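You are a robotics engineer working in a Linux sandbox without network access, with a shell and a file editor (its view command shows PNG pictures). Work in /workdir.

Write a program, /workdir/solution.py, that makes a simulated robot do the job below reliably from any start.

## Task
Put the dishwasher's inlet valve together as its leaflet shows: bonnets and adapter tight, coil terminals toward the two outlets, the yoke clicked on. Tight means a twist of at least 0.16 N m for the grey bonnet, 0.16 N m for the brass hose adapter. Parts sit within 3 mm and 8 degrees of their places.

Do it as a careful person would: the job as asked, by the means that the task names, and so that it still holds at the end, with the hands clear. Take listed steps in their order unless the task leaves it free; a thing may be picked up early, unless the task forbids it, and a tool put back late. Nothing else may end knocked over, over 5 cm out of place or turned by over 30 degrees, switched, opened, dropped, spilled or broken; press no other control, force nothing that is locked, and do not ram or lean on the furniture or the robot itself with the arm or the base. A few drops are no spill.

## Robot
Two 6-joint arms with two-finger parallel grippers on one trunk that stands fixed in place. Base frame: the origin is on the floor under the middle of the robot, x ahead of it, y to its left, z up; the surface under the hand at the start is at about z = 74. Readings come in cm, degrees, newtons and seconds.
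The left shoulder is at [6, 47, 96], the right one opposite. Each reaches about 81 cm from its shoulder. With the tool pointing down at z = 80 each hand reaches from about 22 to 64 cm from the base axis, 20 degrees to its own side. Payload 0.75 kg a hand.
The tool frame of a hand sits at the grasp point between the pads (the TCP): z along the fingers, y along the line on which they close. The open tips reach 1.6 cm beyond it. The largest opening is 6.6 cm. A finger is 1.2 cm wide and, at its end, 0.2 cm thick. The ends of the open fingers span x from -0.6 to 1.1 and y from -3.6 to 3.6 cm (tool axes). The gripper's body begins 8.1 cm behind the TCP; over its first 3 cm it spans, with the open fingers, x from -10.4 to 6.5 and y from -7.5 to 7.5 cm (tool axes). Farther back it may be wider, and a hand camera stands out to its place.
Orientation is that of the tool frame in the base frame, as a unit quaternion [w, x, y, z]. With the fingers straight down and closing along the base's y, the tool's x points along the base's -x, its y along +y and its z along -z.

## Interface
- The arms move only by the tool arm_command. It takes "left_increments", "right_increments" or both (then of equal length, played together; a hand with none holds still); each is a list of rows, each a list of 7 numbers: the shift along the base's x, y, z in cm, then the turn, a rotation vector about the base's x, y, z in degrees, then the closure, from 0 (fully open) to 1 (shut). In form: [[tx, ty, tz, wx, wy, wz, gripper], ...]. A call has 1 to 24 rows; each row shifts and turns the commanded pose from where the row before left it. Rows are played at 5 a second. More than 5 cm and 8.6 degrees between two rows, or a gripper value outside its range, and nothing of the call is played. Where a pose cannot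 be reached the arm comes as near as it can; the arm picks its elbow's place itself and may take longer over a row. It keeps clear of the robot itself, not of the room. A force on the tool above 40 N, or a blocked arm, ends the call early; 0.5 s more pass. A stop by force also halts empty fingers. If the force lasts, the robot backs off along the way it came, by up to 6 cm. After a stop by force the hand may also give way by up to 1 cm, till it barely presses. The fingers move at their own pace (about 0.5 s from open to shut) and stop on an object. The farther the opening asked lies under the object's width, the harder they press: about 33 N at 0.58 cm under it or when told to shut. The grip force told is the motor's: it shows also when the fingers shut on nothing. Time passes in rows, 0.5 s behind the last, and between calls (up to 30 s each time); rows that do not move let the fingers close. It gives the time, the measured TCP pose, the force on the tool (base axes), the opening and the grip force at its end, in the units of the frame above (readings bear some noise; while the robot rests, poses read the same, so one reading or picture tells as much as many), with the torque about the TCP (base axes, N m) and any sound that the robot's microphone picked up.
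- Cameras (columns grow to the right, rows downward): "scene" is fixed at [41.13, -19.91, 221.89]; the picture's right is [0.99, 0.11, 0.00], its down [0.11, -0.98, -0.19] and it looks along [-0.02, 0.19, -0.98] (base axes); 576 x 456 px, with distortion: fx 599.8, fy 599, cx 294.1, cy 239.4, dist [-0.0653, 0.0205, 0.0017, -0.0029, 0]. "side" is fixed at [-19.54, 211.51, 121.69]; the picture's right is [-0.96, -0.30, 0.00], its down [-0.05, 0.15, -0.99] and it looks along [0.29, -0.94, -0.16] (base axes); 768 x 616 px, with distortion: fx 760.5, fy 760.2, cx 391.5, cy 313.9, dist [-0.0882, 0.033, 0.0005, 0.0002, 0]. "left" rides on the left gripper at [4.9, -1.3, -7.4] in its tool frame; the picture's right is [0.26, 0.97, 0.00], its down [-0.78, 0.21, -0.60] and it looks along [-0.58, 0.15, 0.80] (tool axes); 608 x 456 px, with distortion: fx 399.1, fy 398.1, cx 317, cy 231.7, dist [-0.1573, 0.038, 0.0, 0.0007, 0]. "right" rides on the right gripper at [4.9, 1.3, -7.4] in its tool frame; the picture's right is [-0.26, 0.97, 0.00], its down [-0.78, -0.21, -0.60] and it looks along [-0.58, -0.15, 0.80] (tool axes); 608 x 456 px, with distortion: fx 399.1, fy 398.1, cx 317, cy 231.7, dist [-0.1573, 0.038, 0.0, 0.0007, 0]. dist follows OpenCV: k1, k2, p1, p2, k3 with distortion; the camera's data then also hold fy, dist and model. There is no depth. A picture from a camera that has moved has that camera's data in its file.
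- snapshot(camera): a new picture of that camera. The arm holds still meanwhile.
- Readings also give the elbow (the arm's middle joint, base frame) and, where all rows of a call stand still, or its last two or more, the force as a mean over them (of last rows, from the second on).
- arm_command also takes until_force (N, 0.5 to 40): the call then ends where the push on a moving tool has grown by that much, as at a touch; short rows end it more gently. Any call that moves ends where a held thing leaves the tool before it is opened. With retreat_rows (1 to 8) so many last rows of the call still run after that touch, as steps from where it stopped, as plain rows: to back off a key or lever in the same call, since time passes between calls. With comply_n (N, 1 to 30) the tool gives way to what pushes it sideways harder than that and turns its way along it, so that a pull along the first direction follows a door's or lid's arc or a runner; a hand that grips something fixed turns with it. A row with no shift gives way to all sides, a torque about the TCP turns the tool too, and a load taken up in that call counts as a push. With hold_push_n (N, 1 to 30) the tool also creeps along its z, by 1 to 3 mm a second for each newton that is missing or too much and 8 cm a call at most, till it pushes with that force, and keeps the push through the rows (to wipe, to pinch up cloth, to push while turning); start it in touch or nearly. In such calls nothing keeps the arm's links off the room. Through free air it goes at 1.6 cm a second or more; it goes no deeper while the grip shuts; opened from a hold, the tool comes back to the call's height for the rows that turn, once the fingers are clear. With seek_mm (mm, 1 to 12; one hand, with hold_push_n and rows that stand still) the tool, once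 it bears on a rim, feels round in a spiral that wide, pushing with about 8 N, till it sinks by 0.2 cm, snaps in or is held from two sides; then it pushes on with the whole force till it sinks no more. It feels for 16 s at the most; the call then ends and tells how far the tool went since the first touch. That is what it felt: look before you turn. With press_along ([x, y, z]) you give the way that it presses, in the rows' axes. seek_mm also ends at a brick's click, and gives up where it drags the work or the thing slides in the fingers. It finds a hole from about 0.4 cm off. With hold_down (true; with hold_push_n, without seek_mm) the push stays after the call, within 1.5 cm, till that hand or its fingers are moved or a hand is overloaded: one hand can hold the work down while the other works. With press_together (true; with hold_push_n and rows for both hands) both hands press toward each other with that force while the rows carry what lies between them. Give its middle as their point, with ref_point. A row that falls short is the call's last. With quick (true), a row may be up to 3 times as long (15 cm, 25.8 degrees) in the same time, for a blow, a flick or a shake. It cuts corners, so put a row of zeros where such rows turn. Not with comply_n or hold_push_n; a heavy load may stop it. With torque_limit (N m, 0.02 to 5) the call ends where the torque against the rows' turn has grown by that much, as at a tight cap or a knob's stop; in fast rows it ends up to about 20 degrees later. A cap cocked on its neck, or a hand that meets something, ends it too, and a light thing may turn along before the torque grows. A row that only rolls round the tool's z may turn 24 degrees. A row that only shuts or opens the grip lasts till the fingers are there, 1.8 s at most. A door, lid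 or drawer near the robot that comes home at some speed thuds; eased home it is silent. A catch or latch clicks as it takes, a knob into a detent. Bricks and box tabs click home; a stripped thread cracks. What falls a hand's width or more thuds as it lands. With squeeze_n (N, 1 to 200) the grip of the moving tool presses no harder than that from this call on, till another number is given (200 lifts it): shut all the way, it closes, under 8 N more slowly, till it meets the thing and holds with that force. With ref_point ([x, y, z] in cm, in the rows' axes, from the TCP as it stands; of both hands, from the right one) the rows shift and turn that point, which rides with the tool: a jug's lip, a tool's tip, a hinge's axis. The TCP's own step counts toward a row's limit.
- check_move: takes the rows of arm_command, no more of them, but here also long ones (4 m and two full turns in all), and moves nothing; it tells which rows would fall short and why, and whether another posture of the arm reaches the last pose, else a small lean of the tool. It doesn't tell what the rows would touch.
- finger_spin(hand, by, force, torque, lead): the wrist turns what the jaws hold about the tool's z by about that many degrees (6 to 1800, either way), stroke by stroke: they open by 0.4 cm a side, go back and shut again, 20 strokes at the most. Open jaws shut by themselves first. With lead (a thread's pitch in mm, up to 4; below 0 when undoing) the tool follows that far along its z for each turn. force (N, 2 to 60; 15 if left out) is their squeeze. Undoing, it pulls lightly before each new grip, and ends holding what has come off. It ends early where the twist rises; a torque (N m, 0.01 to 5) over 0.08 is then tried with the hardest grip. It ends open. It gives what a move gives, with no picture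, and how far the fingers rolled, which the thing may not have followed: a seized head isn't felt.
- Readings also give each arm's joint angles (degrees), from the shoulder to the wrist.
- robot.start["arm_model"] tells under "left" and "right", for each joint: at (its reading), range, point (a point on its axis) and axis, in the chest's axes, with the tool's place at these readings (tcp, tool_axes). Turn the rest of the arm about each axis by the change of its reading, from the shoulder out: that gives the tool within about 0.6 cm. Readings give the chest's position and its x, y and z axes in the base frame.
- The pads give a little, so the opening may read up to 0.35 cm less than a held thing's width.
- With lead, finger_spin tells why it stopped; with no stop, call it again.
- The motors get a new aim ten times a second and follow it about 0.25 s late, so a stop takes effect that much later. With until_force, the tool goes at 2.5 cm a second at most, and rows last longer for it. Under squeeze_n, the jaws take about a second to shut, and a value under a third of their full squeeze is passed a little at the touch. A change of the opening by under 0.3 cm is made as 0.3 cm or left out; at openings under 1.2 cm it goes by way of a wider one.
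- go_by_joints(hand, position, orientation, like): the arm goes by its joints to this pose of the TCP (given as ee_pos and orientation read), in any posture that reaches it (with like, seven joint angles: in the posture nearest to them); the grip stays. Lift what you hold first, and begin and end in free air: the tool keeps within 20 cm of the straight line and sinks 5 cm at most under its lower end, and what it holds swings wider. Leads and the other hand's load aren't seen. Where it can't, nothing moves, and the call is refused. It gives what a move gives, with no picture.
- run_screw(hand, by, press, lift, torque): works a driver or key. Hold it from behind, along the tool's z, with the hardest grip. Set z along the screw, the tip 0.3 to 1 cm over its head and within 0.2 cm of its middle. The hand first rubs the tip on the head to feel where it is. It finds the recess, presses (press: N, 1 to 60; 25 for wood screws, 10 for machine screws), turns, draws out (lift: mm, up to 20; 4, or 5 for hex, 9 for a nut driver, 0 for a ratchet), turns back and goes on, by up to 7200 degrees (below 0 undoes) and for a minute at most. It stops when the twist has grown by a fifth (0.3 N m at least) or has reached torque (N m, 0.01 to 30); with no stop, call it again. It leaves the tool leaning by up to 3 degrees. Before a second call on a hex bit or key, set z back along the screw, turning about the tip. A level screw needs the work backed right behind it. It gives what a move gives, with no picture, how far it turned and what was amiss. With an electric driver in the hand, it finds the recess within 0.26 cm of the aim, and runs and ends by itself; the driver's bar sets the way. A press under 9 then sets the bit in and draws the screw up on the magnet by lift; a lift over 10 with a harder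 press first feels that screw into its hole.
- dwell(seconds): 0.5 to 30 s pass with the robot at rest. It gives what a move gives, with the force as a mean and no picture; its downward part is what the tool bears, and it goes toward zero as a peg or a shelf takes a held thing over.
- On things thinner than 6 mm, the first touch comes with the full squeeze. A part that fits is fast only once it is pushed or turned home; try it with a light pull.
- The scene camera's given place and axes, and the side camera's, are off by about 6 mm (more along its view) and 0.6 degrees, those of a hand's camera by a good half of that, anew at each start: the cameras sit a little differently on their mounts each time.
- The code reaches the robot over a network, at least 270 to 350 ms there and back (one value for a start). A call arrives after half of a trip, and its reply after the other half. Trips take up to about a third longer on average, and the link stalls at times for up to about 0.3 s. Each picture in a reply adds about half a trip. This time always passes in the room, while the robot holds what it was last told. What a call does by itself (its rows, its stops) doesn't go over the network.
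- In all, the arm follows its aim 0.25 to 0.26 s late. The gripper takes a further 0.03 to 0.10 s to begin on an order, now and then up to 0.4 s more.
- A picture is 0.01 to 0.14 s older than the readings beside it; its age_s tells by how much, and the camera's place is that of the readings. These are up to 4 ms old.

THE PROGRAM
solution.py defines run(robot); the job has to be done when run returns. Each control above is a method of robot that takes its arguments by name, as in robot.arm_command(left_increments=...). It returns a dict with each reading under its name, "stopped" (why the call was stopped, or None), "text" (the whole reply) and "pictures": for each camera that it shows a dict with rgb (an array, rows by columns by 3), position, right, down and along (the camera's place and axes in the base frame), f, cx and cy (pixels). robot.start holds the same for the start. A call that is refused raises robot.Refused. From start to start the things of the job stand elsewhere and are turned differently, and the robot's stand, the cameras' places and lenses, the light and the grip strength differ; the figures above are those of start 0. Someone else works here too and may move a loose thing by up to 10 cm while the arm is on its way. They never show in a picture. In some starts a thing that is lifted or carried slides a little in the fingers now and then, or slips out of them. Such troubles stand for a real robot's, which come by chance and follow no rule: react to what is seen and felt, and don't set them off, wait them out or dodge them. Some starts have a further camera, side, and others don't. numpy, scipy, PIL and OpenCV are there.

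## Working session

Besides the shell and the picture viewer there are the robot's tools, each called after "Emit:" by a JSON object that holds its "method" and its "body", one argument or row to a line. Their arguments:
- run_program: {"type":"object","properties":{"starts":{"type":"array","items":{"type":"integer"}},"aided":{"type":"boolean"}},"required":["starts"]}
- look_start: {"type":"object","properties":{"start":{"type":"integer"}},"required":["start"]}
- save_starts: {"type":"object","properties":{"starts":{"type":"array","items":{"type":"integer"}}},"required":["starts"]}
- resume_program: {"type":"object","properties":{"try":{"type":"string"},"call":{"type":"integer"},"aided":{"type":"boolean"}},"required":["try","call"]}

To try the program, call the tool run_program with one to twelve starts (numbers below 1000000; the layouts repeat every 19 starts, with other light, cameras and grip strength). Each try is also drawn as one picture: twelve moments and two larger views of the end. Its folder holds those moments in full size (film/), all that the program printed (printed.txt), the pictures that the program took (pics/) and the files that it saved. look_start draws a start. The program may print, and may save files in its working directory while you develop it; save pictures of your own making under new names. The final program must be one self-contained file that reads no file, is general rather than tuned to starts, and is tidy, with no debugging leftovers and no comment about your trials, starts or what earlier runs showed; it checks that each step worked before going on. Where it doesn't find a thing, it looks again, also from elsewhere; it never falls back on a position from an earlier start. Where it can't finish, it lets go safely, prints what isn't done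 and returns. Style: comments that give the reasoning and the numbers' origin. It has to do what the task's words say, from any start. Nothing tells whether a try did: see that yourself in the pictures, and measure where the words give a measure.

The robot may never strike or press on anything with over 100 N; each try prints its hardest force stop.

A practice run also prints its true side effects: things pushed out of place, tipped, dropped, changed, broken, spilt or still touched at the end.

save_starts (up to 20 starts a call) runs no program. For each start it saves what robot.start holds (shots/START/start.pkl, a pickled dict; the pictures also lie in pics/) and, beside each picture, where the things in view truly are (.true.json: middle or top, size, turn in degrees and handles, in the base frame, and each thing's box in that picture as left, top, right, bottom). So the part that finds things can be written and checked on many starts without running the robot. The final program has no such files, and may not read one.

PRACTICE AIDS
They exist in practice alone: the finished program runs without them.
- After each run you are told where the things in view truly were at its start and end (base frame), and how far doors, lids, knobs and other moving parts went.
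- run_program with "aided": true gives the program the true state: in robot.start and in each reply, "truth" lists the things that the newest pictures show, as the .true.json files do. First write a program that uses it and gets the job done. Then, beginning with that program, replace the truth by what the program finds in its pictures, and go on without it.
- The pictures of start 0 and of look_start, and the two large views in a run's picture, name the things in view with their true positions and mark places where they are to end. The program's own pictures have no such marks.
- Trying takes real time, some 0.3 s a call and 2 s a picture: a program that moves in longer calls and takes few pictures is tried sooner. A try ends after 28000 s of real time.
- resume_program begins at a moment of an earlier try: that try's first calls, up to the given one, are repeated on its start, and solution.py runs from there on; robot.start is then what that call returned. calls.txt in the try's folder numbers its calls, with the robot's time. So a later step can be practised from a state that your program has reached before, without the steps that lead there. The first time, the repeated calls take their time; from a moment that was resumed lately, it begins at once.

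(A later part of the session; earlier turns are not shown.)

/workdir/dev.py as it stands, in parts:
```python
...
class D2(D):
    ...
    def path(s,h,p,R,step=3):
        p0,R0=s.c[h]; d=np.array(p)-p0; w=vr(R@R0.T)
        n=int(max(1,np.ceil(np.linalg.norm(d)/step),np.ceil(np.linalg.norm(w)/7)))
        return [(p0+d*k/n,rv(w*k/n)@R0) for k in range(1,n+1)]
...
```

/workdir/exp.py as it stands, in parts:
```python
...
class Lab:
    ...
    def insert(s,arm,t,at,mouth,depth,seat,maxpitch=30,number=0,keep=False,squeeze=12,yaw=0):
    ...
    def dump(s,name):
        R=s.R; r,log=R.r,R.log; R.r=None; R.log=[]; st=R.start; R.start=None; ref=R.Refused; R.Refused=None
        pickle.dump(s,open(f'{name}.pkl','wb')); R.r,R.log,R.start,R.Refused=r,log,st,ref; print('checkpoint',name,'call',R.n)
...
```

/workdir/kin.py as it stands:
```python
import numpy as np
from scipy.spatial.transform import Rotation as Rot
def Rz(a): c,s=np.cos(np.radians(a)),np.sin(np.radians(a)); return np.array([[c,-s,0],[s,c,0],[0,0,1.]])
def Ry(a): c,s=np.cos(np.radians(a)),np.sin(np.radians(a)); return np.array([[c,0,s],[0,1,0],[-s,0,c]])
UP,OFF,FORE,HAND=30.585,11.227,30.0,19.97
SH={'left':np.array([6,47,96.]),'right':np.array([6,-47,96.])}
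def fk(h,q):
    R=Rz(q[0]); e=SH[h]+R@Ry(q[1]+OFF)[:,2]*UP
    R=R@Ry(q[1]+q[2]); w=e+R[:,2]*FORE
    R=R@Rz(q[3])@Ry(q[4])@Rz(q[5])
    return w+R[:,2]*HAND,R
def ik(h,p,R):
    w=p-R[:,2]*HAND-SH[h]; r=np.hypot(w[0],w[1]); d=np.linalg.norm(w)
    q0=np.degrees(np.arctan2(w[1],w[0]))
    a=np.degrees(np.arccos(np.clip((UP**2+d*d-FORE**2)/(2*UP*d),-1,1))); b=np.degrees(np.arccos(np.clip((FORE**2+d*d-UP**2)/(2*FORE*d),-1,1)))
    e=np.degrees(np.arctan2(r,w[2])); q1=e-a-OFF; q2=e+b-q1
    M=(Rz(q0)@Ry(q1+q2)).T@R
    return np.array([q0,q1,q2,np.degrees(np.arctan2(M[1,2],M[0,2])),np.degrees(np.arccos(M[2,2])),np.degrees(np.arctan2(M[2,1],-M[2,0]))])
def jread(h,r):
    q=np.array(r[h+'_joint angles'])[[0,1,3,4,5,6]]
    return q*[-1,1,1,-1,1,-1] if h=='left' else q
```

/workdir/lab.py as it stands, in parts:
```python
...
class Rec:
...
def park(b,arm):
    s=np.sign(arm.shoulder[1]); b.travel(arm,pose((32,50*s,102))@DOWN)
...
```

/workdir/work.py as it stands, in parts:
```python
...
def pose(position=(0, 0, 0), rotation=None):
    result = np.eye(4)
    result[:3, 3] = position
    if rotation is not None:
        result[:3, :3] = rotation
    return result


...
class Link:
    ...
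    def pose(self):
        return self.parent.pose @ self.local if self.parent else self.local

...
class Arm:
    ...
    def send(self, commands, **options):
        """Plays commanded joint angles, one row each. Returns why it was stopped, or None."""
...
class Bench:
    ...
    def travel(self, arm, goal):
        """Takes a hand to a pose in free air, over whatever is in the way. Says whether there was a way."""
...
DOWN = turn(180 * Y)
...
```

```bash
cd /workdir; cat src/f_arm.py src/g_bench.py src/i_plan.py
```

```text
SHOULDERS = {"left": (6.0, 47.0, 96.0), "right": (6.0, -47.0, 96.0)}
# The hand cameras as the robot reports them in the tool frame (shift, rotation vector).
MOUNTS = {"left": (4.87, -1.28, -7.38, -31.17, -23.98, 72.45), "right": (4.86, 1.28, -7.32, -25.69, -33.34, 100.85)}
WIDEST = 6.6
TIP = 1.69  # the fingertips' z in the tool frame
# Friction keeps each moving joint this many degrees behind its command.
PLAY = np.array([0.25, 0.5, 0.35, 0.12, 0.12, 0.2])


def finger_section(side, width, depth):
    """A finger's cross-section (x0, x1, y0, y1, z) at a depth behind its tip; it tapers toward the tip."""
    return (-0.12 - 0.36 * depth, 0.86 + 0.2 * depth,
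            side * (width / 2 + 0.012 + 0.1 * depth), side * (width / 2 + 0.23 + 0.425 * depth), TIP - depth)


def finger_shape(width):
    shape = Shape()
    for side in (-1, 1):
        near, far = finger_section(side, width, 0), finger_section(side, width, 9)
        shape.frustum(near, far)
        shape.line((0.05, near[2], TIP), (0.65, near[2], TIP), weight=4)
        for corner, depth in (((1, 3, 4), 2.2), ((0, 2, 4), 3.5)):
            shape.line(np.take(finger_section(side, width, 0.15), corner),
                       np.take(finger_section(side, width, depth), corner))
    return shape.done()


def hand_points(width):
    """Points all over the hand, to keep it clear of things."""
    points = []
    for side in (-1, 1):
        for depth in (0, 0.4, 0.8, 1.3, 1.9, 2.6, 3.5, 4.6, 6, 7.5, 9):
            x0, x1, y0, y1, z = finger_section(side, width, depth)
            points += [(x, y, z) for x in np.linspace(x0, x1, 3 + (depth > 2)) for y in (y0, (y0 + y1) / 2, y1)]
    points += [(x, y, -8.1) for x in np.linspace(-10.4, 6.5, 8) for y in np.linspace(-7.5, 7.5, 7)]
    points += [(x, y, z) for x in (-10.4, 6.5) for y in (-7.5, 0, 7.5) for z in (-11, -14)]
    points += [(x, y, z) for x in (-4, 4) for y in (-4, 4) for z in (-18, -23)]
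    return np.array(points + [(x, y, -7.2) for x in (3.5, 6.5) for y in (-2.5, 0, 2.5)])


class Arm:
    """Moves one arm. All poses given to it are true ones; the filter's model turns them into readings."""

    def __init__(self, robot, name, belief):
        self.robot, self.name = robot, name
        self.shoulder = np.array(SHOULDERS[name])
        self.tool = Tool(belief, self.shoulder)
        self.camera = Link(belief, self.tool, step(MOUNTS[name]), (0.4, 0.4, 0.4, 0.4, 0.4, 0.4))
        self.read(robot.start)
        self.command = self.joints.copy()  # the commanded pose, as joint angles
        self.bias = np.zeros(6)            # command less reading, apart from the friction
        self.closure = 0.0
        self.held = None

    @property
    def joints(self):
        return self.tool.joints

    @property
    def pose(self):
        return self.tool.pose

    def read(self, reply):
        w, x, y, z = reply[self.name + "_orientation"]
        tool = pose(reply[self.name + "_ee_pos"], Rotation.from_quat([x, y, z, w]).as_matrix())
        self.tool.joints = joint_angles(self.shoulder, tool)
        self.width = reply[self.name + "_gripper_width"]
        self.force = np.array(reply[self.name + "_force"])
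        self.torque = np.array(reply[self.name + "_wrist_torque"])
        self.reply = reply

    def snapshot(self):
        picture = Picture(self.robot.snapshot(camera=self.name)["pictures"][self.name])
        # The camera's place is a later reading than the last move's, and the arm creeps in between.
        self.tool.joints = joint_angles(self.shoulder, picture.given @ inv(step(MOUNTS[self.name])))
        return picture

    def send(self, commands, **options):
        """Plays commanded joint angles, one row each. Returns why it was stopped, or None."""
        tools = [joint_frames(self.shoulder, joints)[-1] for joints in [self.command, *commands]]
        rows = []
        for a, b in zip(tools, tools[1:]):
            move = np.r_[b[:3, 3] - a[:3, 3], rotvec(b @ inv(a))]
            parts = int(max(norm(move[:3]) / 4.9, norm(move[3:]) / 8.5)) + 1
            rows += [[*(move / parts), self.closure]] * parts
        for first in range(0, len(rows), 24):
            self.read(self.robot.arm_command(**{self.name + "_increments": rows[first:first + 24]}, **options))
            if self.reply["stopped"]:
                self.command = self.joints.copy()
                return self.reply["stopped"]
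        self.command = commands[-1]
        return None

    def follow(self, path, rest=1, **options):
        """Follows a path of joint readings, leading each joint by its friction."""
        lead, last, commands = self.command - self.joints, self.joints, []
        for joints in path:
            share = np.clip(np.abs(joints - last) / 0.1, 0, 1)
            lead = lead + share * (self.bias + PLAY * np.sign(joints - last) - lead)
            commands.append(joints + lead)
            last = joints
        moved = np.abs(path[-1] - [self.joints, *path][-min(4, len(path) + 1)]) > 0.4
        stopped = self.send(commands + commands[-1:] * rest, **options)
        if not stopped and not options:
            self.bias += 0.7 * moved * (path[-1] - self.joints)
        return stopped

    def paced(self, corners, pace):
        """Rows along straight joint-space legs, at most `pace` cm or twice as many degrees apart, eased at the ends."""
        dense = np.array([corners[0], *(q for a, b in zip(corners, corners[1:]) for q in np.linspace(a, b, 13)[1:])])
        tools = [joint_frames(self.shoulder, joints)[-1] for joints in dense]
        moves = [six(inv(a) @ b) for a, b in zip(tools, tools[1:])]
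        length = np.cumsum([0, *(max(norm(m[:3]), norm(m[3:]) / 2) + 1e-6 for m in moves)])
        count = int(length[-1] / pace) + 1
        strides = np.r_[0.4, np.ones(count), 0.5, 0.2] if count > 2 else np.ones(count)
        marks = np.cumsum(strides) / strides.sum() * length[-1]
        return np.stack([np.interp(marks, length, column) for column in dense.T], 1)

    def line(self, goal, pace=1.0, start=None):
        """The joint path along a straight line to a pose."""
        start = self.pose if start is None else start
        move, spin = goal[:3, 3] - start[:3, 3], rotvec(goal @ inv(start))
        count = int(max(norm(move) / pace, norm(spin) / 5)) + 1
        return self.tool.joints_for(np.array([pose(start[:3, 3] + s * move, rot(s * spin) @ start[:3, :3])
                                              for s in np.arange(1, count + 1) / count]))

    def slide(self, goal, pace=1.0, **options):
        return self.follow(self.line(goal, pace), **options)

    def grip(self, width, **options):
        self.closure = float(np.clip(1 - width / WIDEST, 0, 1))
        self.send([self.command], **options)


# ----------------------------------------------------------------------------
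# What stands on the bench, and keeping track of it
# ----------------------------------------------------------------------------
TABLE = 74.0


class Thing(Link):
    def __init__(self, belief, kind, place, doubt=1.0):
        super().__init__(belief, None, place, np.zeros(6))
        self.kind, self.shape = kind, kind.shape
        self.support = self.in_view = 0.0
        self.put(place, doubt)

    def put(self, place, doubt):
        """Declares the thing to be resting on the table, within about `doubt` cm of a place."""
        self.reset(None, place, self.rest_sigma(doubt, place))

    def rest_sigma(self, doubt, place):
        spins = not self.kind.round or abs(place[2, 2]) < 0.9
        return doubt, doubt, 0.01, 0.1, 0.1, min(doubt * 40 / self.kind.size, 8) if spins else 0.1


class Bench:
    def __init__(self, robot):
        self.belief = Belief()
        self.arms = {name: Arm(robot, name, self.belief) for name in SHOULDERS}
        self.things = []
        self.frontier = lambda y: np.full(np.shape(y), np.inf)

    def in_front(self, arm, thing=None):
        """Shapes and places, in the camera's frame, of all that may hide a thing."""
        back = inv(arm.camera.pose)
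        return [(finger_shape(arm.width), inv(arm.camera.local))] + [
            (other.shape, back @ other.pose) for other in self.things if other is not thing]

    def measure(self, arm, picture, thing, slack):
        """Matches a thing near its expected place, allowing it to have strayed by `slack` (sigmas in its parent)."""
        place = self.belief.relation(thing, arm.camera)[0]
        cov = 2 * self.belief.spread(thing, arm.camera) + thing.in_own_axes(slack) + reading_noise(place)
        place, information, support, in_view = match(picture, thing.shape, place, cov, self.in_front(arm, thing))
        return place, np.linalg.solve(np.eye(6) + information @ reading_noise(place), information), support, in_view

    def clearance(self, tool, width, ignore=(), held=None):
        """The least distance of a hand, and of what it holds, from the table, the leaflets and the things."""
        points = hand_points(width)
        if held is not None:
            points = np.r_[points, apply(held.local, held.shape.creases[::3, :3])]
        points = apply(tool, points)
        least = min(points[:, 2].min() - TABLE, np.min(self.frontier(points[:, 1]) - points[:, 0]))
        for thing in self.things:
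            if thing is not held and thing not in ignore:
                local = apply(inv(thing.pose), points)
                local = local[np.linalg.norm(local, axis=1) < thing.kind.size + 3]
                if len(local):
                    least = min(least, thing.shape.distance(local).min())
        return least

    def travel(self, arm, goal):
        """Takes a hand to a pose in free air, over whatever is in the way. Says whether there was a way."""
        start = arm.pose
        if joint_room(arm.tool.joints_for(goal)) < 0:
            return False
        ends = [self.clearance(tool, arm.width, held=arm.held) for tool in (start, goal)]
        for rise in (0, 1.5, 3, 5, 8, 12, 17):
            # Rising also draws the hand in, which keeps it within reach and off the leaflet.
            over = [pose(rise * (Z - 0.3 * toward(heading(tool[:3, 3] - arm.shoulder)))) @ tool for tool in (start, goal)]
            corners = [arm.joints, *np.clip(arm.tool.joints_for(np.array(over)), JOINT_LOW, JOINT_HIGH),
                       arm.tool.joints_for(goal)]
            tools = [arm.tool.frames(joints)[-1] for joints in arm.paced(corners, 1.5)]
            # Near its ends a path needn't be clearer than they are.
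            if all(self.clearance(tool, arm.width, held=arm.held) >= min(
                    2.0, *(gap - 0.2 + 0.3 * norm(tool[:3, 3] - end[:3, 3]) for gap, end in zip(ends, (start, goal))))
                   for tool in tools):
                return not arm.follow(arm.paced(corners, 2.2 if arm.held else 3.2), rest=2)
        return False


def reading_noise(place):
    """Covariance that the unsteadiness of a camera's read pose (0.15 mm, 0.04 degrees) gives to a place seen."""
    carry = adjoint(inv(place))
    return carry @ np.diag(np.square([0.015] * 3 + [0.04] * 3)) @ carry.T


# ----------------------------------------------------------------------------
# Choosing grasps
# ----------------------------------------------------------------------------
DOWN = turn(180 * Y)
STAND_OFF = 4.5  # the hand stops this far short of a grasp to look at the part
HAND_CORNERS = np.array([(x, y, z) for x in (-10.4, 6.5) for y in (-7.5, 7.5) for z in (-7.6, -14)])


class Grasps:
    """All the ways to take one kind of part, as tool poses in the part's frame."""

    def __init__(self, kind):
        rows = []
        for number, (point, axis, width) in enumerate(kind.grips):
            closing = np.eye(4) if axis is None else pose(rotation=swing(Y, axis))
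            # What is screwed is held on the roll axis; the rest in the middle of the fingertips.
            pad_x = 0.05 if kind.screws else 0.33
            for depth in (0.6, 0.35, 0.1):
                for pitch in range(-180, 180, 15):
                    for flip in (0,) if kind.round else (0, 180):
                        tool = (pose(point) @ closing @ turn(pitch * Y) @ DOWN @ turn(flip * Z)
                                @ shift(-pad_x, 0, depth - TIP))
                        if kind.shape.distance(apply(tool, hand_points(width + 0.3))).min() > 0.03:
                            rows += [(tool, spin, width, number, abs(pitch), 25 * (0.6 - depth) + 3 * number)
                                     for spin in (range(0, 360, 15) if kind.round else (0,))]
        self.unspun, spins, self.width, self.number, self.pitch, self.cost = map(np.array, zip(*rows))
        self.tools = np.array([turn(spin * Z) for spin in spins]) @ self.unspun


def opening_for(width):
    return min(width + 1.5, WIDEST)


def pose_cost(arm, tools, widths):
    """How awkward each of a stack of tool poses is; infinite where the arm or the table rules it out."""
    backed, raised = tools @ shift(z=-STAND_OFF), shift(z=3) @ tools
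    joints = arm.tool.joints_for(tools)
    room = np.min([joint_room(joints), *(joint_room(arm.tool.joints_for(t)) for t in (backed, raised))], 0)
    up = tools[..., 2, :]
    tips = (up[..., 3] + TIP * up[..., 2] + np.minimum(-0.12 * up[..., 0], 0.86 * up[..., 0])
            - np.abs(up[..., 1]) * (np.minimum(widths + 1.5, WIDEST) / 2 + 0.23))
    body = up[..., 3] + (up[..., :3] @ HAND_CORNERS.T).min(-1)
    tilt = np.degrees(np.arccos(np.clip(-up[..., 2], -1, 1)))
    # The pads turn a part that they don't meet squarely, and the closing axis has to be nearly level for that.
    cost = (tilt + 150 * np.abs(up[..., 1]) + 100 / (room.clip(min=0) + 3)
            + 0.04 * np.abs(joints[..., 5]) + 0.1 * np.abs(joints[..., 3]))
    return np.where((room > 1) & (tips > TABLE + 0.15) & (body > TABLE + 1) & (tilt < 62), cost, np.inf)


def cheapest(costs, limit=400):
    """Indices of the finite costs, cheapest first."""
    order = np.argsort(costs, axis=None)[:limit]
    return [np.unravel_index(i, costs.shape) for i in order if np.isfinite(costs.flat[i])]
```

```bash
cd /workdir; cat exp.py lab.py solution.py build.sh layouts.py; python3 layouts.py | head -60
```

```text
from lab import *
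from tools import draw
class Lab:
    def __init__(s,robot,arms=('left',)):
        s.R=Rec(robot); s.b=b=Bench(s.R); s.G={}; s.nv=0
        for t in s.R.truth:
            if t['name'] in KINDS: b.things.append(Thing(b.belief,KINDS[t['name']],place_of(t),.08))
        s.far=max(t.pose[0,3] for t in b.things)+6; b.frontier=s.frontier
        s.body=s.get(BODY); cov0=b.belief.cov.copy(); M=[]
        for h in arms:
            arm=b.arms[h]; park(b,b.arms['right' if h=='left' else 'left']); c=s.body.pose[:3,3]+Z*2; hd=heading(c-arm.shoulder)
            for i,(d,tl,az,roll) in enumerate([(17,25,0,0),(15,15,50,60),(12,20,-50,-90),(10,10,0,90),(9,35,0,-150),(8,0,0,-30),(8,25,60,150)]):
                for extra in (0,10,20,30):
                    T=aimed(arm,c,d,tl+extra,hd+az*(1-extra/40),roll)
                    if b.travel(arm,T): break
                else: continue
                pic=arm.snapshot()
                if not any(m[0] is arm for m in M):
                    pl,inf,su,v=match(pic,finger_shape(6.6),inv(arm.camera.local),b.belief.spread(arm.tool,arm.camera)); M.append((arm,arm.joints,arm.tool,pl,inf)); b.belief.update(arm.tool,arm.camera,pl,inf); print('fingers %.2f'%su,end=' ')
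                pl,inf,su,v=b.measure(arm,pic,s.body,np.zeros(6)); print('%.2f'%su,end=' ')
                if su>.5: M.append((arm,arm.joints,s.body,pl,inf)); b.belief.update(s.body,arm.camera,pl,inf)
            print()
        now={a:a.joints for a in b.arms.values()}
        for it in range(3):
            b.belief.cov=cov0.copy()
            for arm,q,t,pl,inf in M: arm.tool.joints=q; b.belief.update(t,arm.camera,pl,inf)
        for a,q in now.items(): a.tool.joints=q
    def frontier(s,y): return np.full(np.shape(y),s.far)
    def get(s,k,i=0): return [t for t in s.b.things if t.kind is k][i]
    def truth(s,t):
        c=apply(t.pose,t.kind.middle); L=[x for x in s.R.truth if KINDS.get(x['name']) is t.kind]
        return min(L,key=lambda x:norm(x['centre']-c)) if L else None
    def look(s,arm,*focus,tag=''):
        b=s.b; pic=arm.snapshot(); out=[]
        for t in focus:
            slack=np.array([.15,.01,.15,.5,4,.5]) if t is arm.held else np.array([.1,.1,0,0,0,0 if t.kind.round else 1]) if t.parent is None else np.array([.05,.05,.2,2,2,0])
            pl,inf,su,v=b.measure(arm,pic,t,slack); z=b.belief.surprise(t,arm.camera,pl,inf); p0=t.pose
            if su>.35 and v>.15:
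                if z>4: t.loosen(slack*2)
                b.belief.update(t,arm.camera,pl,inf)
            out.append(f'{t.kind.name} s{su:.2f} v{v:.2f} z{z:.1f} d{(t.pose-p0)[:3,3]*10}')
        s.nv+=1; cv2.imwrite(f'look{s.nv:03d}.png',draw(pic,b.in_front(arm),1)); print(f' look{s.nv} {tag}',*out); return pic
    def st(s,arm,tag,T=None):
        r=arm.reply; print(f' [{s.R.n}] {tag}',(arm.pose-T)[:3,3]*10 if T is not None else arm.pose[:3,3],'tilt %.1f'%angle_between(arm.pose[:3,2],(T if T is not None else DOWN)[:3,2]),'F',arm.force,'T',arm.torque,'w',arm.width,r[arm.name+'_grip_force'],r['stopped'] or '',*[l for l in r['text'].split('\n') if not l.startswith(('left_','right_','chest','t:','left joints','right joints','stopped'))])
    def settle(s,arm,T,tol=.06,ztol=.12,n=6):
        for i in range(n):
            e=(T-arm.pose)[:3,3]
            if norm(e[:2])<tol and abs(e[2])<ztol: break
            d=arm.tool.joints_for(T)-arm.joints; lead=arm.command-arm.joints; want=arm.bias+PLAY*np.sign(d)
            lead=np.where(abs(d)>.06,np.where((lead-want)*d>0,lead,want),lead)
            arm.send([arm.joints+np.where(abs(d)>.06,d,0)+lead]*2)
        return i
    def grasps(s,k):
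        if k not in s.G: s.G[k]=Grasps(k)
        return s.G[k]
    def clear(s,t,T,w): return min(s.b.clearance(T@shift(z=-d),opening_for(w),ignore=[t]) +(0 if d==0 else 0) for d in (0,1.5,3,STAND_OFF))
    def direct(s,arm,t,goal,maxpitch=30,number=0):
        g=s.grasps(t.kind); c=pose_cost(arm,t.pose@g.tools,g.width)+g.cost+np.where((g.pitch<=maxpitch)&(g.number==number),0,np.inf)
        spins=[turn(a*Z) for a in (range(0,360,15) if t.kind.round else (0,))]
        c2=np.array([pose_cost(arm,goal@sp@(g.unspun if t.kind.round else g.tools),g.width) for sp in spins]).T
        memo={}
        for i,j in cheapest(c[:,None]+c2,4000):
            if i not in memo: memo[i]=s.clear(t,t.pose@g.tools[i],g.width[i])>.15
            if not memo[i]: continue
            T=goal@spins[j]@g.unspun[i]
            if s.b.clearance(T,g.width[i]+.6,ignore=[t])>.12: return g.tools[i],g.width[i],T@inv(g.tools[i])
    def pick(s,arm,t,G,w,squeeze=12):
        b=s.b; arm.closure=1-opening_for(w)/WIDEST
        if not b.travel(arm,t.pose@G@shift(z=-STAND_OFF)): print('no way'); return
        s.look(arm,t); arm.slide(t.pose@G@shift(z=-1.5),.8); s.look(arm,t)
        T=t.pose@G; arm.slide(T,.4); s.st(arm,'arrived',T); n=s.settle(arm,T,.12,.1); s.st(arm,f'settled {n}',T)
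        arm.grip(0,squeeze_n=squeeze); s.st(arm,'shut',T)
        t.attach(arm.tool); arm.held=t; t.loosen([.04,.3,.03,1,1,2]); ideal=t.local.copy(); c=apply(t.local,t.kind.grips[0][0]); ideal[1,3]-=c[1]
        a=t.local[:3,:3].T@Y; inf=np.zeros((6,6)); inf[:3,:3]=np.outer(a,a)/.02**2; b.belief.update(t,arm.tool,ideal,inf)
        arm.slide(shift(z=2.5)@arm.pose,.7); s.look(arm,t,tag='held'); print('  in hand',six(t.local@G),'truth',s.truth(t)['centre'],apply(t.pose,t.kind.middle)); return True
    def tool_for(s,arm,goal): return goal@inv(arm.held.local)
    def release(s,arm,parent,extra=1.0):
        t=arm.held; arm.grip(arm.width+extra); t.attach(parent); arm.held=None
    def rel(s,t):
        x=s.truth(t); y=s.truth(s.body); return x and y and (apply(inv(place_of(y)),x['centre']),x['tilt'],x['yaw']-y['yaw'],{k:v for k,v in x.items() if k not in('name','centre','size','yaw','tilt','foot_top_z','box')})
    def insert(s,arm,t,at,mouth,depth,seat,maxpitch=30,number=0,keep=False,squeeze=12,yaw=0):
        b=s.b; print('==',t.kind.name)
        p=s.direct(arm,t,s.body.pose@shift(*at,mouth-depth)@turn(yaw*Z),maxpitch,number)
        if p is None: print('no direct'); return
        G,w,goal=p; spin=pose(rotation=(inv(s.body.pose)@goal)[:3,:3])
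        if not s.pick(arm,t,G,w,squeeze): return
        TT=lambda z:s.tool_for(arm,s.body.pose@shift(*at,z)@spin)
        if not b.travel(arm,TT(mouth+2.2)): print('no way'); return
        s.look(arm,s.body,t); arm.slide(TT(mouth+.9),.4); s.look(arm,s.body,t)
        arm.slide(TT(mouth+.25),.2); s.st(arm,'hover',TT(mouth+.25)); n=s.settle(arm,TT(mouth+.25),.04,.15); s.st(arm,f'settled {n}',TT(mouth+.25))
        arm.slide(TT(mouth-depth),.15); s.st(arm,'down',TT(mouth-depth)); s.look(arm,s.body,t); print('  rel',s.rel(t))
        if (arm.pose-TT(mouth-depth))[2,3]>max(depth-.2,.15):
            arm.send([arm.command]*3,hold_push_n=5,seek_mm=4,press_along=[0,0,-1]); arm.command=arm.joints.copy(); s.st(arm,'seek',TT(mouth-depth)); s.look(arm,s.body,t); print('  rel',s.rel(t))
        if keep: return True
        s.release(arm,s.body); arm.slide(shift(z=3)@arm.pose,1); t.reset(s.body,shift(*at,seat)@spin,[.05,.05,.1,2,2,0 if t.kind.round else 3]); s.look(arm,s.body,t); print('  rel',s.rel(t),t.local[:3,3]); return True
    def dump(s,name):
        R=s.R; r,log=R.r,R.log; R.r=None; R.log=[]; st=R.start; R.start=None; ref=R.Refused; R.Refused=None
        pickle.dump(s,open(f'{name}.pkl','wb')); R.r,R.log,R.start,R.Refused=r,log,st,ref; print('checkpoint',name,'call',R.n)
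def resume(robot,path):
    s=pickle.load(open(path,'rb')); s.R.r=robot; s.R.start=robot.start; s.R.Refused=robot.Refused
    for t in s.b.things: t.kind=next(k for k in KINDS.values() if k.name==t.kind.name); t.shape=t.kind.shape
    s.G={}; return s
"""dev harness: recording robot wrapper, truth-based things"""
import pickle,sys,time
from work import *
import work
np.set_printoptions(precision=2,suppress=True,linewidth=170)
from shapes_dev import MAKE,kind_of,place_of
class Rec:
    Refused=Exception
    def __init__(s,robot): s.r=robot; s.start=robot.start; s.log=[]; s.truth=robot.start.get('truth'); s.Refused=robot.Refused; s.n=0
    def __getattr__(s,name):
        if name.startswith('_'): raise AttributeError(name)
        def f(**k):
            r=getattr(s.r,name)(**k); s.log.append((name,k,r)); s.n+=1
            if r.get('truth'): s.truth=r['truth']
            return r
        return f
    def save(s): pickle.dump((s.start,s.log),open('log.pkl','wb'))
class K:
    def __init__(s,name): s.name=name; s.shape=MAKE[name](); s.round=name not in('coil','yoke','block','body'); s.size=np.linalg.norm(s.shape.creases[:,:3],axis=1).max()

def aimed(arm,target,dist,tilt,az,roll=0):
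    """tool pose: tool axis through target, TCP dist before it; tilt outward along az"""
    R=rot([0,0,az])@rot([0,-tilt,0])@DOWN[:3,:3]@rot([0,0,roll])
    return pose(np.array(target)-R[:,2]*dist,R)
def park(b,arm):
    s=np.sign(arm.shoulder[1]); b.travel(arm,pose((32,50*s,102))@DOWN)
KINDS={'inlet valve body':BODY,'green flow restrictor':RESTRICTOR,'yellow strainer':STRAINER,'brass hose adapter':ADAPTER,'red diaphragm':DIAPHRAGM,'steel plunger':PLUNGER,'grey bonnet':BONNET,'blue coil':BLUE_COIL,'orange coil':ORANGE_COIL,'black yoke':YOKE,'plunger block':BLOCK}
import sys; sys.path.insert(0,'/workdir')
from exp import *
def run(robot):
    s=Lab(robot); a=s.b.arms['left']
    try:
        s.insert(a,s.get(RESTRICTOR),INLET,5,.4,1.7)
        s.insert(a,s.get(STRAINER),INLET,5,.8,3.0)
        s.insert(a,s.get(DIAPHRAGM,0),SEATS[0],3.4,.5,2.83)
        s.insert(a,s.get(DIAPHRAGM,1),SEATS[1],3.4,.5,2.83)
        s.dump('c1')
    finally: s.R.save()
cd /workdir; cat src/*.py > work.py
import json,glob,numpy as np,cv2
def layout(i):
    T={}
    for f in glob.glob(f'/workdir/shots/{i}/pics/*.true.json'):
        for t in json.load(open(f))['things']: T[(t['name'],tuple(t['centre']))]=t
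    return list(T.values())
if __name__=='__main__':
    from mont import mont
    ims=[]; k=5
    for i in range(19):
        im=np.full((95*k,75*k,3),235,np.uint8); P=lambda x,y:(int((x-5)*k),int((50-y)*k))
        for s in (47,-47): cv2.circle(im,P(6,s),58*k,(180,180,180),1)
        for g in range(10,80,10): cv2.line(im,P(g,50),P(g,-45),(215,215,215))
        for g in range(-40,50,10): cv2.line(im,P(5,g),P(80,g),(215,215,215) if g else (150,150,150))
        for t in layout(i):
            n=t['name']; c=next((v for w,v in dict(red=(0,0,220),blue=(220,60,0),orange=(0,130,255),green=(0,160,0),yellow=(0,210,230),grey=(130,130,130),black=(0,0,0),brass=(0,130,170),steel=(255,0,255),block=(60,100,150),body=(170,200,200)).items() if w in n.split()),(200,150,200))
            sz=t.get('size',[2,2,2]); x,y=t['centre'][:2]
            if 'bonnet' in n: sz=[6,4.2]
            b=cv2.boxPoints((P(x,y),(sz[0]*k,sz[1]*k),-t.get('yaw',0))); cv2.fillPoly(im,[b.astype(int)],c)
            if c==(200,150,200): cv2.putText(im,n[:22],P(x-8,y),0,.35,(0,0,0))
            if 'body' in n: a=np.radians(t['yaw']); cv2.line(im,P(x,y),P(x+6*np.sin(a),y-6*np.cos(a)),(0,0,0),2)
        cv2.putText(im,str(i),(5,20),0,.7,(0,0,0),2); ims.append(im)
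    mont(ims,'v/a.png',5)
```

View /workdir/start0/pics/000_scene.png

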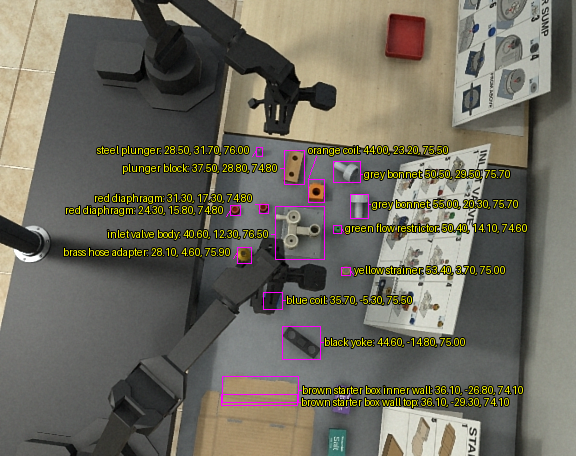

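View /workdir/v/a.png

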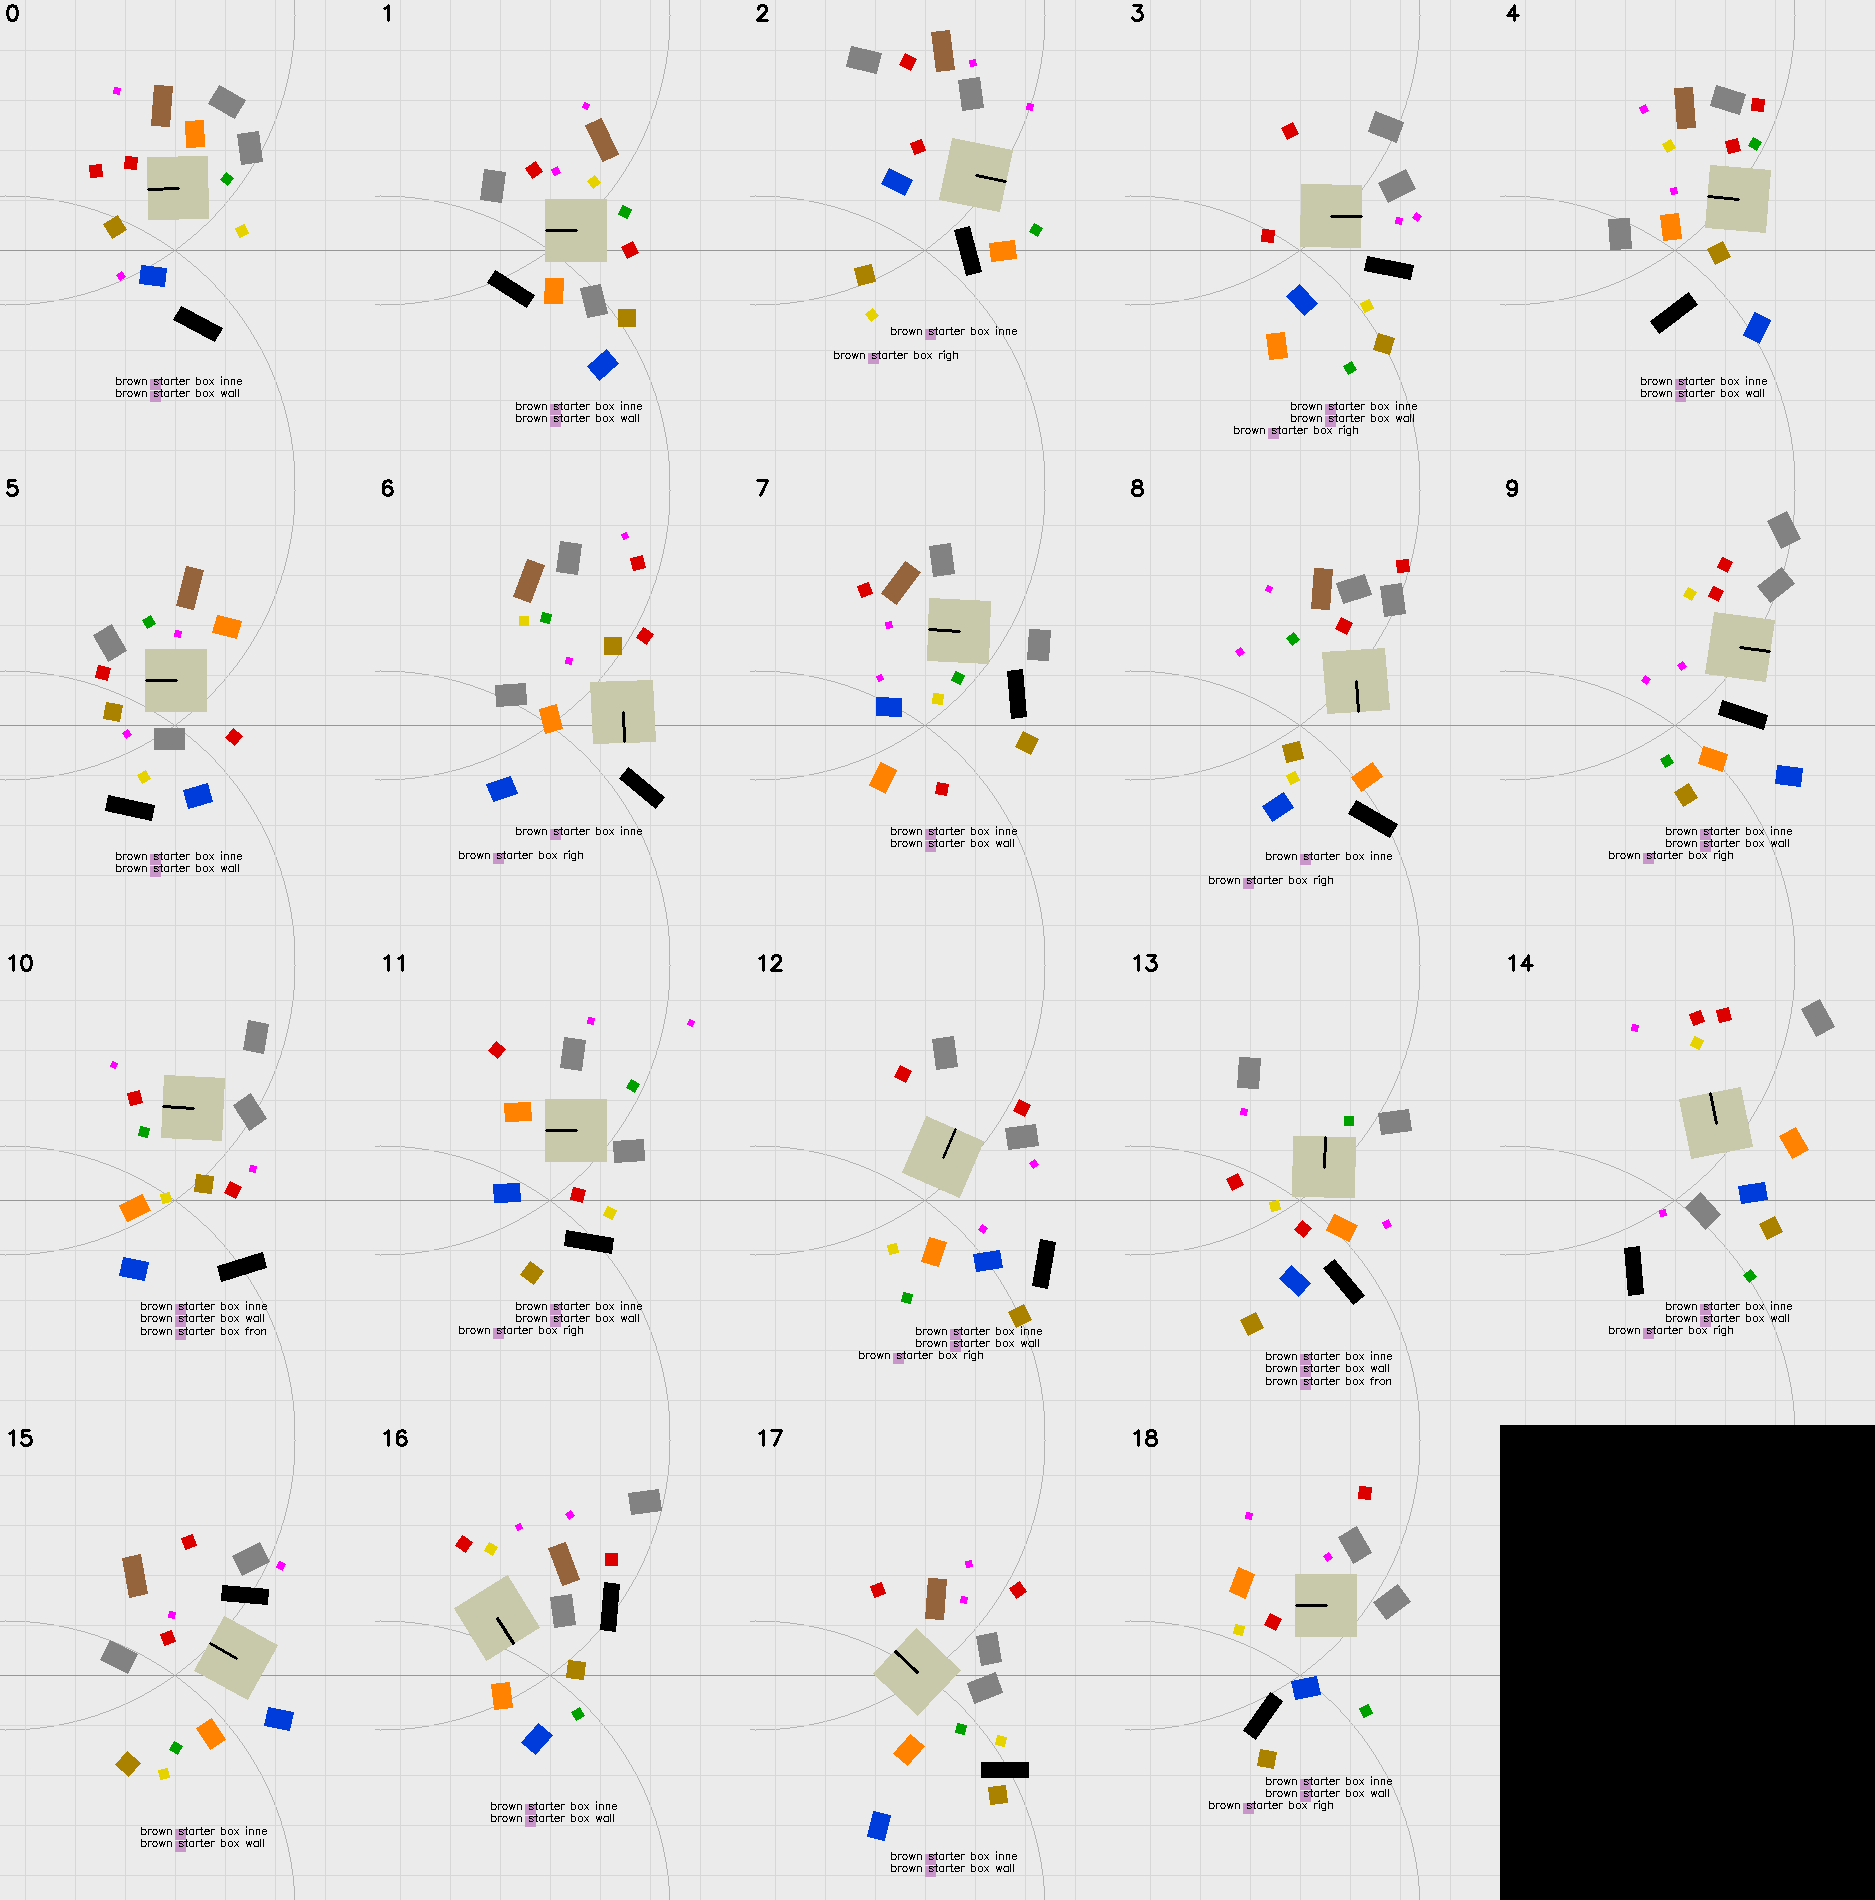

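```bash
cd /workdir; cat tools.py jest.py mont.py; ls runs/009_start0 runs/009_start0/pics | head -60; cat runs/009_start0/printed.txt; cat runs/009_start0/calls.txt | tail -30
```

```text
import pickle,sys
from work import *
np.set_printoptions(precision=2,suppress=True,linewidth=170)
from mont import mont
def tool_of(s,h):
    q=s[h+'_orientation']; return pose(s[h+'_ee_pos'],Rotation.from_quat([*q[1:],q[0]]).as_matrix())
def snaps(run):
    st,log=pickle.load(open(f'/workdir/runs/{run}/log.pkl','rb')); out=[]
    for n,k,r,s in log:
        if n=='snapshot': out.append((k['camera'],r['pictures'][k['camera']],s,r.get('truth')))
    return st,out
def true_pose(t):
    return pose([*t['centre'][:2],74],rot([0,0,t['yaw']]))
def draw(pic,items,scale=2,blind=None,im=None):
    if im is None: im=cv2.resize(pic.rgb[:,:,::-1],None,fx=scale,fy=scale,interpolation=cv2.INTER_CUBIC)
    for i,(sh,pl) in enumerate(items):
        k,P,uv,n,w=pic.outline(sh,pl,[x for j,x in enumerate(items) if j!=i],blind)
        for u in uv: cv2.circle(im,tuple(np.round(((u+0.5)*scale-0.5)*16).astype(int)),16,[(255,0,255),(0,255,0),(0,255,255),(255,255,0)][i%4],-1,cv2.LINE_AA,4)
    return im
def dark(pic):
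    m=(pic.planes[...,0]<50).astype(np.uint8); m=cv2.morphologyEx(m,cv2.MORPH_OPEN,np.ones((15,15)))
    n,l=cv2.connectedComponents(m); ids=set(l[-1])|set(l[130:,0])|set(l[200:,-1]); ids.discard(0)
    return cv2.dilate(np.isin(l,list(ids)).astype(np.uint8),np.ones((9,9)))>0
def fit(pic,sh,pl,reaches=(16,12,8,6,4,3,2,2),blind=None,sig=(1,1,1,5,5,5),others=()):
    for r in reaches:
        k,P,uv,n,w=pic.outline(sh,pl,others,blind)
        if len(k)<6: return pl,0,0
        e,q=pic.nearest_edges(uv,n,r); J=pic.slopes(pl,P,n); x=np.zeros(6)
        for it in range(4):
            W=w*q*robust(e-J@x,r*(1.5,1,.7,.6)[it])
            x=np.linalg.solve(J.T@(J*W[:,None])+np.diag(1/np.array(sig)**2)*r*r/4,J.T@(W*e))
        pl=pl@step(x)
    return pl,(w*q*robust(e-J@x,1.5)).sum()/w.sum(),len(k)
def fitdims(make,par,free,views,iters=8,reach=3,sig=(1,1,1,5,5,5),verbose=True):
    """views: list of [pic,place,blind]"""
    for it in range(iters):
        sh=make(**par); shs=[]
        for f in free:
            for dlt in (0.002,-0.002):
                s2=make(**{**par,f:par[f]+dlt})
                if len(s2.creases)==len(sh.creases) and len(s2.walls)==len(sh.walls): break
            shs.append((s2,dlt))
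        H=np.eye(len(free))*10; g=np.zeros(len(free)); sc=[]
        for v in views:
            pic,pl,blind=v[:3]
            pl,s,_=fit(pic,sh,pl,(reach,2),blind,sig); v[1]=pl; sc.append(s)
            k,P,uv,n,w=pic.outline(sh,pl,(),blind)
            if len(k)<10: continue
            e,q=pic.nearest_edges(uv,n,reach); W=w*q*robust(e,reach*(1.2 if it<iters/2 else 0.7)); J=pic.slopes(pl,P,n); eye=inv(pl)[:3,3]
            K=np.stack([np.sum((pic.project(apply(pl,s2.edges(eye)[0][k]))-uv)*n,1)/dlt for s2,dlt in shs],1)
            A=J.T@(J*W[:,None])+np.diag(1/np.array(sig)**2);B=J.T@(K*W[:,None])
            H+=K.T@(K*W[:,None])-B.T@np.linalg.solve(A,B); g+=K.T@(W*e)-B.T@np.linalg.solve(A,J.T@(W*e))
        x=np.linalg.solve(H,g)*1.3
        for f,d in zip(free,x): par[f]+=d
    sd=np.sqrt(np.diag(inv(H)))
    if verbose: print(' '.join(f'{f}={par[f]:.3f}({s:.3f})' for f,s in zip(free,sd)),'score',np.mean(sc).round(2))
    return par
def coarse(pic,sh,pl,blind,reach=30):
    k,P,uv,n,w=pic.outline(sh,pl,(),blind)
    if len(k)<6: return pl
    m=pic.best_shifts(uv,n,w,reach); v,u=np.unravel_index(m.argmax(),m.shape)
    c=uv.mean(0); a,b=pic.rays([c,c+(u-reach,v-reach)])
    return pose(rotation=swing(a,b))@pl
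import pickle,numpy as np
from dev import *
from kin import *
from scipy.optimize import least_squares
def est(h,r):
    p=np.array(r[h+'_ee_pos']);R=q2R(r[h+'_orientation']);e=np.array(r[h+'_elbow']);qj=jread(h,r)
    def f(q):
        p2,R2=fk(h,q); e2=SH[h]+Rz(q[0])@Ry(q[1]+OFF)[:,2]*UP
        return np.r_[(p2-p)/.01,(e2-e)/.02,vr(R2@R.T)/.04,(q-qj)/.04]
    o=least_squares(f,qj); return o.x,o.fun
def plot(series,out,W=600,H=300,cols=3):
    import cv2
    from mont import mont
    ims=[]
    for name,L in series:
        im=np.full((H,W,3),255,np.uint8); A=np.concatenate([np.ravel(l) for l in L]); lo,hi=A.min(),A.max()+1e-9
        for l,c in zip(L,[(0,0,0),(0,0,255),(0,160,0),(255,0,0),(0,160,200),(200,0,200),(120,120,120)]):
            P=np.c_[np.linspace(5,W-5,len(l)),H-10-(np.array(l)-lo)/(hi-lo)*(H-30)].astype(np.int32); cv2.polylines(im,[P],False,c,1,cv2.LINE_AA)
        cv2.putText(im,f'{name} {lo:.2f}..{hi:.2f}',(5,14),0,.5,(0,0,0)); cv2.rectangle(im,(0,0),(W-1,H-1),(0,0,0)); ims.append(im)
    mont(ims,out,cols)
import sys,cv2,numpy as np
def mont(files,out,cols=3,scale=1,rot=False):
    ims=[]
    for f in files:
        im=cv2.imread(f) if isinstance(f,str) else f
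        if rot: im=im[::-1,::-1].copy()
        if scale!=1: im=cv2.resize(im,None,fx=scale,fy=scale,interpolation=cv2.INTER_CUBIC if scale>1 else cv2.INTER_AREA)
        if isinstance(f,str): cv2.putText(im,f.split('/')[-1][:-4],(3,14),0,0.5,(0,255,255),1)
        ims.append(im)
    H=max(i.shape[0] for i in ims);W=max(i.shape[1] for i in ims)
    ims=[np.pad(i,((0,H-i.shape[0]),(0,W-i.shape[1]),(0,0))) for i in ims]
    while len(ims)%cols: ims.append(ims[0]*0)
    cv2.imwrite(out,np.vstack([np.hstack(ims[i:i+cols]) for i in range(0,len(ims),cols)]))
if __name__=='__main__':
    a=sys.argv
    mont(a[5:],a[1],int(a[2]),float(a[3]),int(a[4]))
runs/009_start0:
c1.pkl
calls.txt
film
film.png
log.pkl
look001.png
look002.png
look003.png
look004.png
look005.png
look006.png
look007.png
look008.png
look009.png
look010.png
look011.png
pics
printed.txt
solution.py

runs/009_start0/pics:
000_left.json
000_left.png
000_right.json
000_right.png
000_scene.json
000_scene.png
000_side.json
000_side.png
004_left.json
004_left.png
007_left.json
007_left.png
009_left.json
009_left.png
013_left.json
013_left.png
016_left.json
016_left.png
020_left.json
020_left.png
023_left.json
023_left.png
025_left.json
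025_left.png
030_left.json
030_left.png
033_left.json
033_left.png
035_left.json
035_left.png
046_left.json
046_left.png
049_left.json
049_left.png
052_left.json
052_left.png
056_left.json
056_left.png
fingers 0.95 0.88 0.84 0.86 0.86 0.87 0.82 
== restrictor
 look1  restrictor s0.94 v1.00 z1.5 d[0.12 0.19 0.02]
 look2  restrictor s0.88 v1.00 z1.9 d[-0.09  0.1   0.02]
 [20] arrived [-0.03  0.7  -0.67] tilt 0.2 F [ 0.9 -0.6  2.4] T [0.02 0.1  0.08] w 3.41 0.1 
 [20] settled 0 [-0.03  0.7  -0.67] tilt 0.2 F [ 0.9 -0.6  2.4] T [0.02 0.1  0.08] w 3.41 0.1 
 [21] shut [-2.94  2.16 -4.26] tilt 0.7 F [-3.3  3.   2.5] T [0.03 0.01 0.05] w 1.83 9.8 
 look3 held restrictor s0.83 v1.00 z1.2 d[-0.06  0.09  0.12]
  in hand [-0.18 -0.01 -0.46 -0.45 -1.21 -0.18] truth [49.8, 14.3, 76.4] [49.83 14.36 76.43]
 look4  body s0.81 v0.83 z1.6 d[-0.09  0.18 -0.01] restrictor s0.71 v1.00 z0.5 d[-0.03  0.02  0.03]
 look5  body s0.80 v0.81 z1.8 d[-0.06  0.04 -0.01] restrictor s0.71 v1.00 z0.3 d[-0.02  0.01  0.01]
 [28] hover [ 0.94 -2.67  0.26] tilt 0.9 F [-2.9  2.8  2.2] T [-0.02  0.    0.08] w 1.83 9.3 
 [34] settled 5 [-0.27  3.4  -1.15] tilt 0.7 F [-2.   0.5 -2.3] T [-0.04 -0.02  0.08] w 1.83 9.8 
 [35] down [3.16 0.43 4.04] tilt 0.9 F [-5.   4.5  8. ] T [ 0.18  0.03 -0.08] w 1.83 9.8 
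 look6  body s0.79 v0.78 z0.8 d[-0.  0. -0.] restrictor s0.73 v1.00 z1.2 d[-0.02  0.03  0.07]
  rel (array([-0.02,  5.65,  5.6 ]), 1, 90.0, {})
 [37] seek [-0.14 -1.78  2.29] tilt 1.0 F [-6.1  1.5  8.4] T [0.13 0.1  0.1 ] w 1.83 10.2  the left tool went since the first touch: [-0.33, -0.18, -0.18]
 look7  body s0.76 v0.78 z19.3 d[ 0.54 -3.27 -0.  ] restrictor s0.73 v1.00 z4.3 d[-0.5   0.45  1.21]
  rel (array([0.01, 5.35, 5.5 ]), 1, 86.0, {})
 look8  body s0.82 v0.86 z1.0 d[ 0.12 -0.06  0.  ] restrictor s0.84 v0.44 z6.4 d[ 0.67 -0.16  7.91]
  rel (array([0.01, 5.35, 3.3 ]), 0, 86.0, {}) [0.02 5.46 2.49]
== strainer
 look9  strainer s0.91 v1.01 z1.5 d[ 0.81 -0.37  0.  ]
 look10  strainer s0.92 v1.00 z1.3 d[-0.01 -0.08 -0.  ]
 [47] arrived [ 2.36  4.05 -0.58] tilt 0.4 F [-10.7  10.4   2.1] T [-0.01  0.08  0.  ] w 3.45 0.0 
 [48] settled 1 [0.04 0.16 0.34] tilt 0.2 F [-2.9  3.5 -0.6] T [-0.1  -0.03 -0.06] w 3.45 0.2 
 [49] shut [-1.45 -0.05 -0.55] tilt 0.2 F [-1.2  2.5  0.3] T [ 0.06 -0.04 -0.06] w 1.83 10.0 
 look11 held strainer s0.89 v0.90 z0.8 d[0.01 0.03 0.03]
  in hand [ 0.17 -0.   -0.02 -0.04 -0.49 -0.02] truth [53.2, 3.9, 76.6] [53.24  3.87 76.64]
no way
== diaphragm
no way
== diaphragm
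no way
checkpoint c1 call 51
22 51.4 s arm_command
23 51.7 s snapshot
24 56.8 s arm_command
25 57.2 s snapshot
26 59.4 s arm_command
27 59.7 s snapshot
28 62.4 s arm_command
29 63.7 s arm_command
30 65.1 s arm_command
31 66.4 s arm_command
32 67.6 s arm_command
33 68.8 s arm_command
34 70.0 s arm_command
35 72.1 s arm_command
36 72.4 s snapshot
37 89.7 s arm_command
38 90.1 s snapshot
39 92.3 s arm_command
40 94.2 s arm_command
41 94.6 s snapshot
42 100.8 s arm_command
43 103.2 s arm_command
44 103.5 s snapshot
45 105.7 s arm_command
46 106.0 s snapshot
47 108.2 s arm_command
48 109.4 s arm_command
49 112.0 s arm_command
50 113.9 s arm_command
51 114.2 s snapshot
```

```bash
cd /workdir; cat > solution.py <<'EOF'
import sys; sys.path.insert(0,'/workdir')
from lab import *
def run(robot):
    R=Rec(robot); b=Bench(R); a=b.arms['left']; park(b,b.arms['right'])
    b.travel(a,pose((42,14,86))@DOWN); out={}
    for j in (0,1,2,4):
        for dith in (0,1):
            q0=a.command.copy(); e=np.eye(6)[j]; L=[]
            a.send([q0-3*e,q0-3*e,q0-2*e,q0-e,q0,q0,q0])
            for i in range(24):
                c=q0+e*0.05*i; r=np.eye(6)[5]*1.5*dith
                a.send([c+r,c-r,c,c]); L.append(a.joints-q0)
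            out[j,dith]=np.array(L); a.send([q0]*3)
    pickle.dump(out,open('o.pkl','wb'))
EOF
sh build.sh
```

```text
(no output)
```

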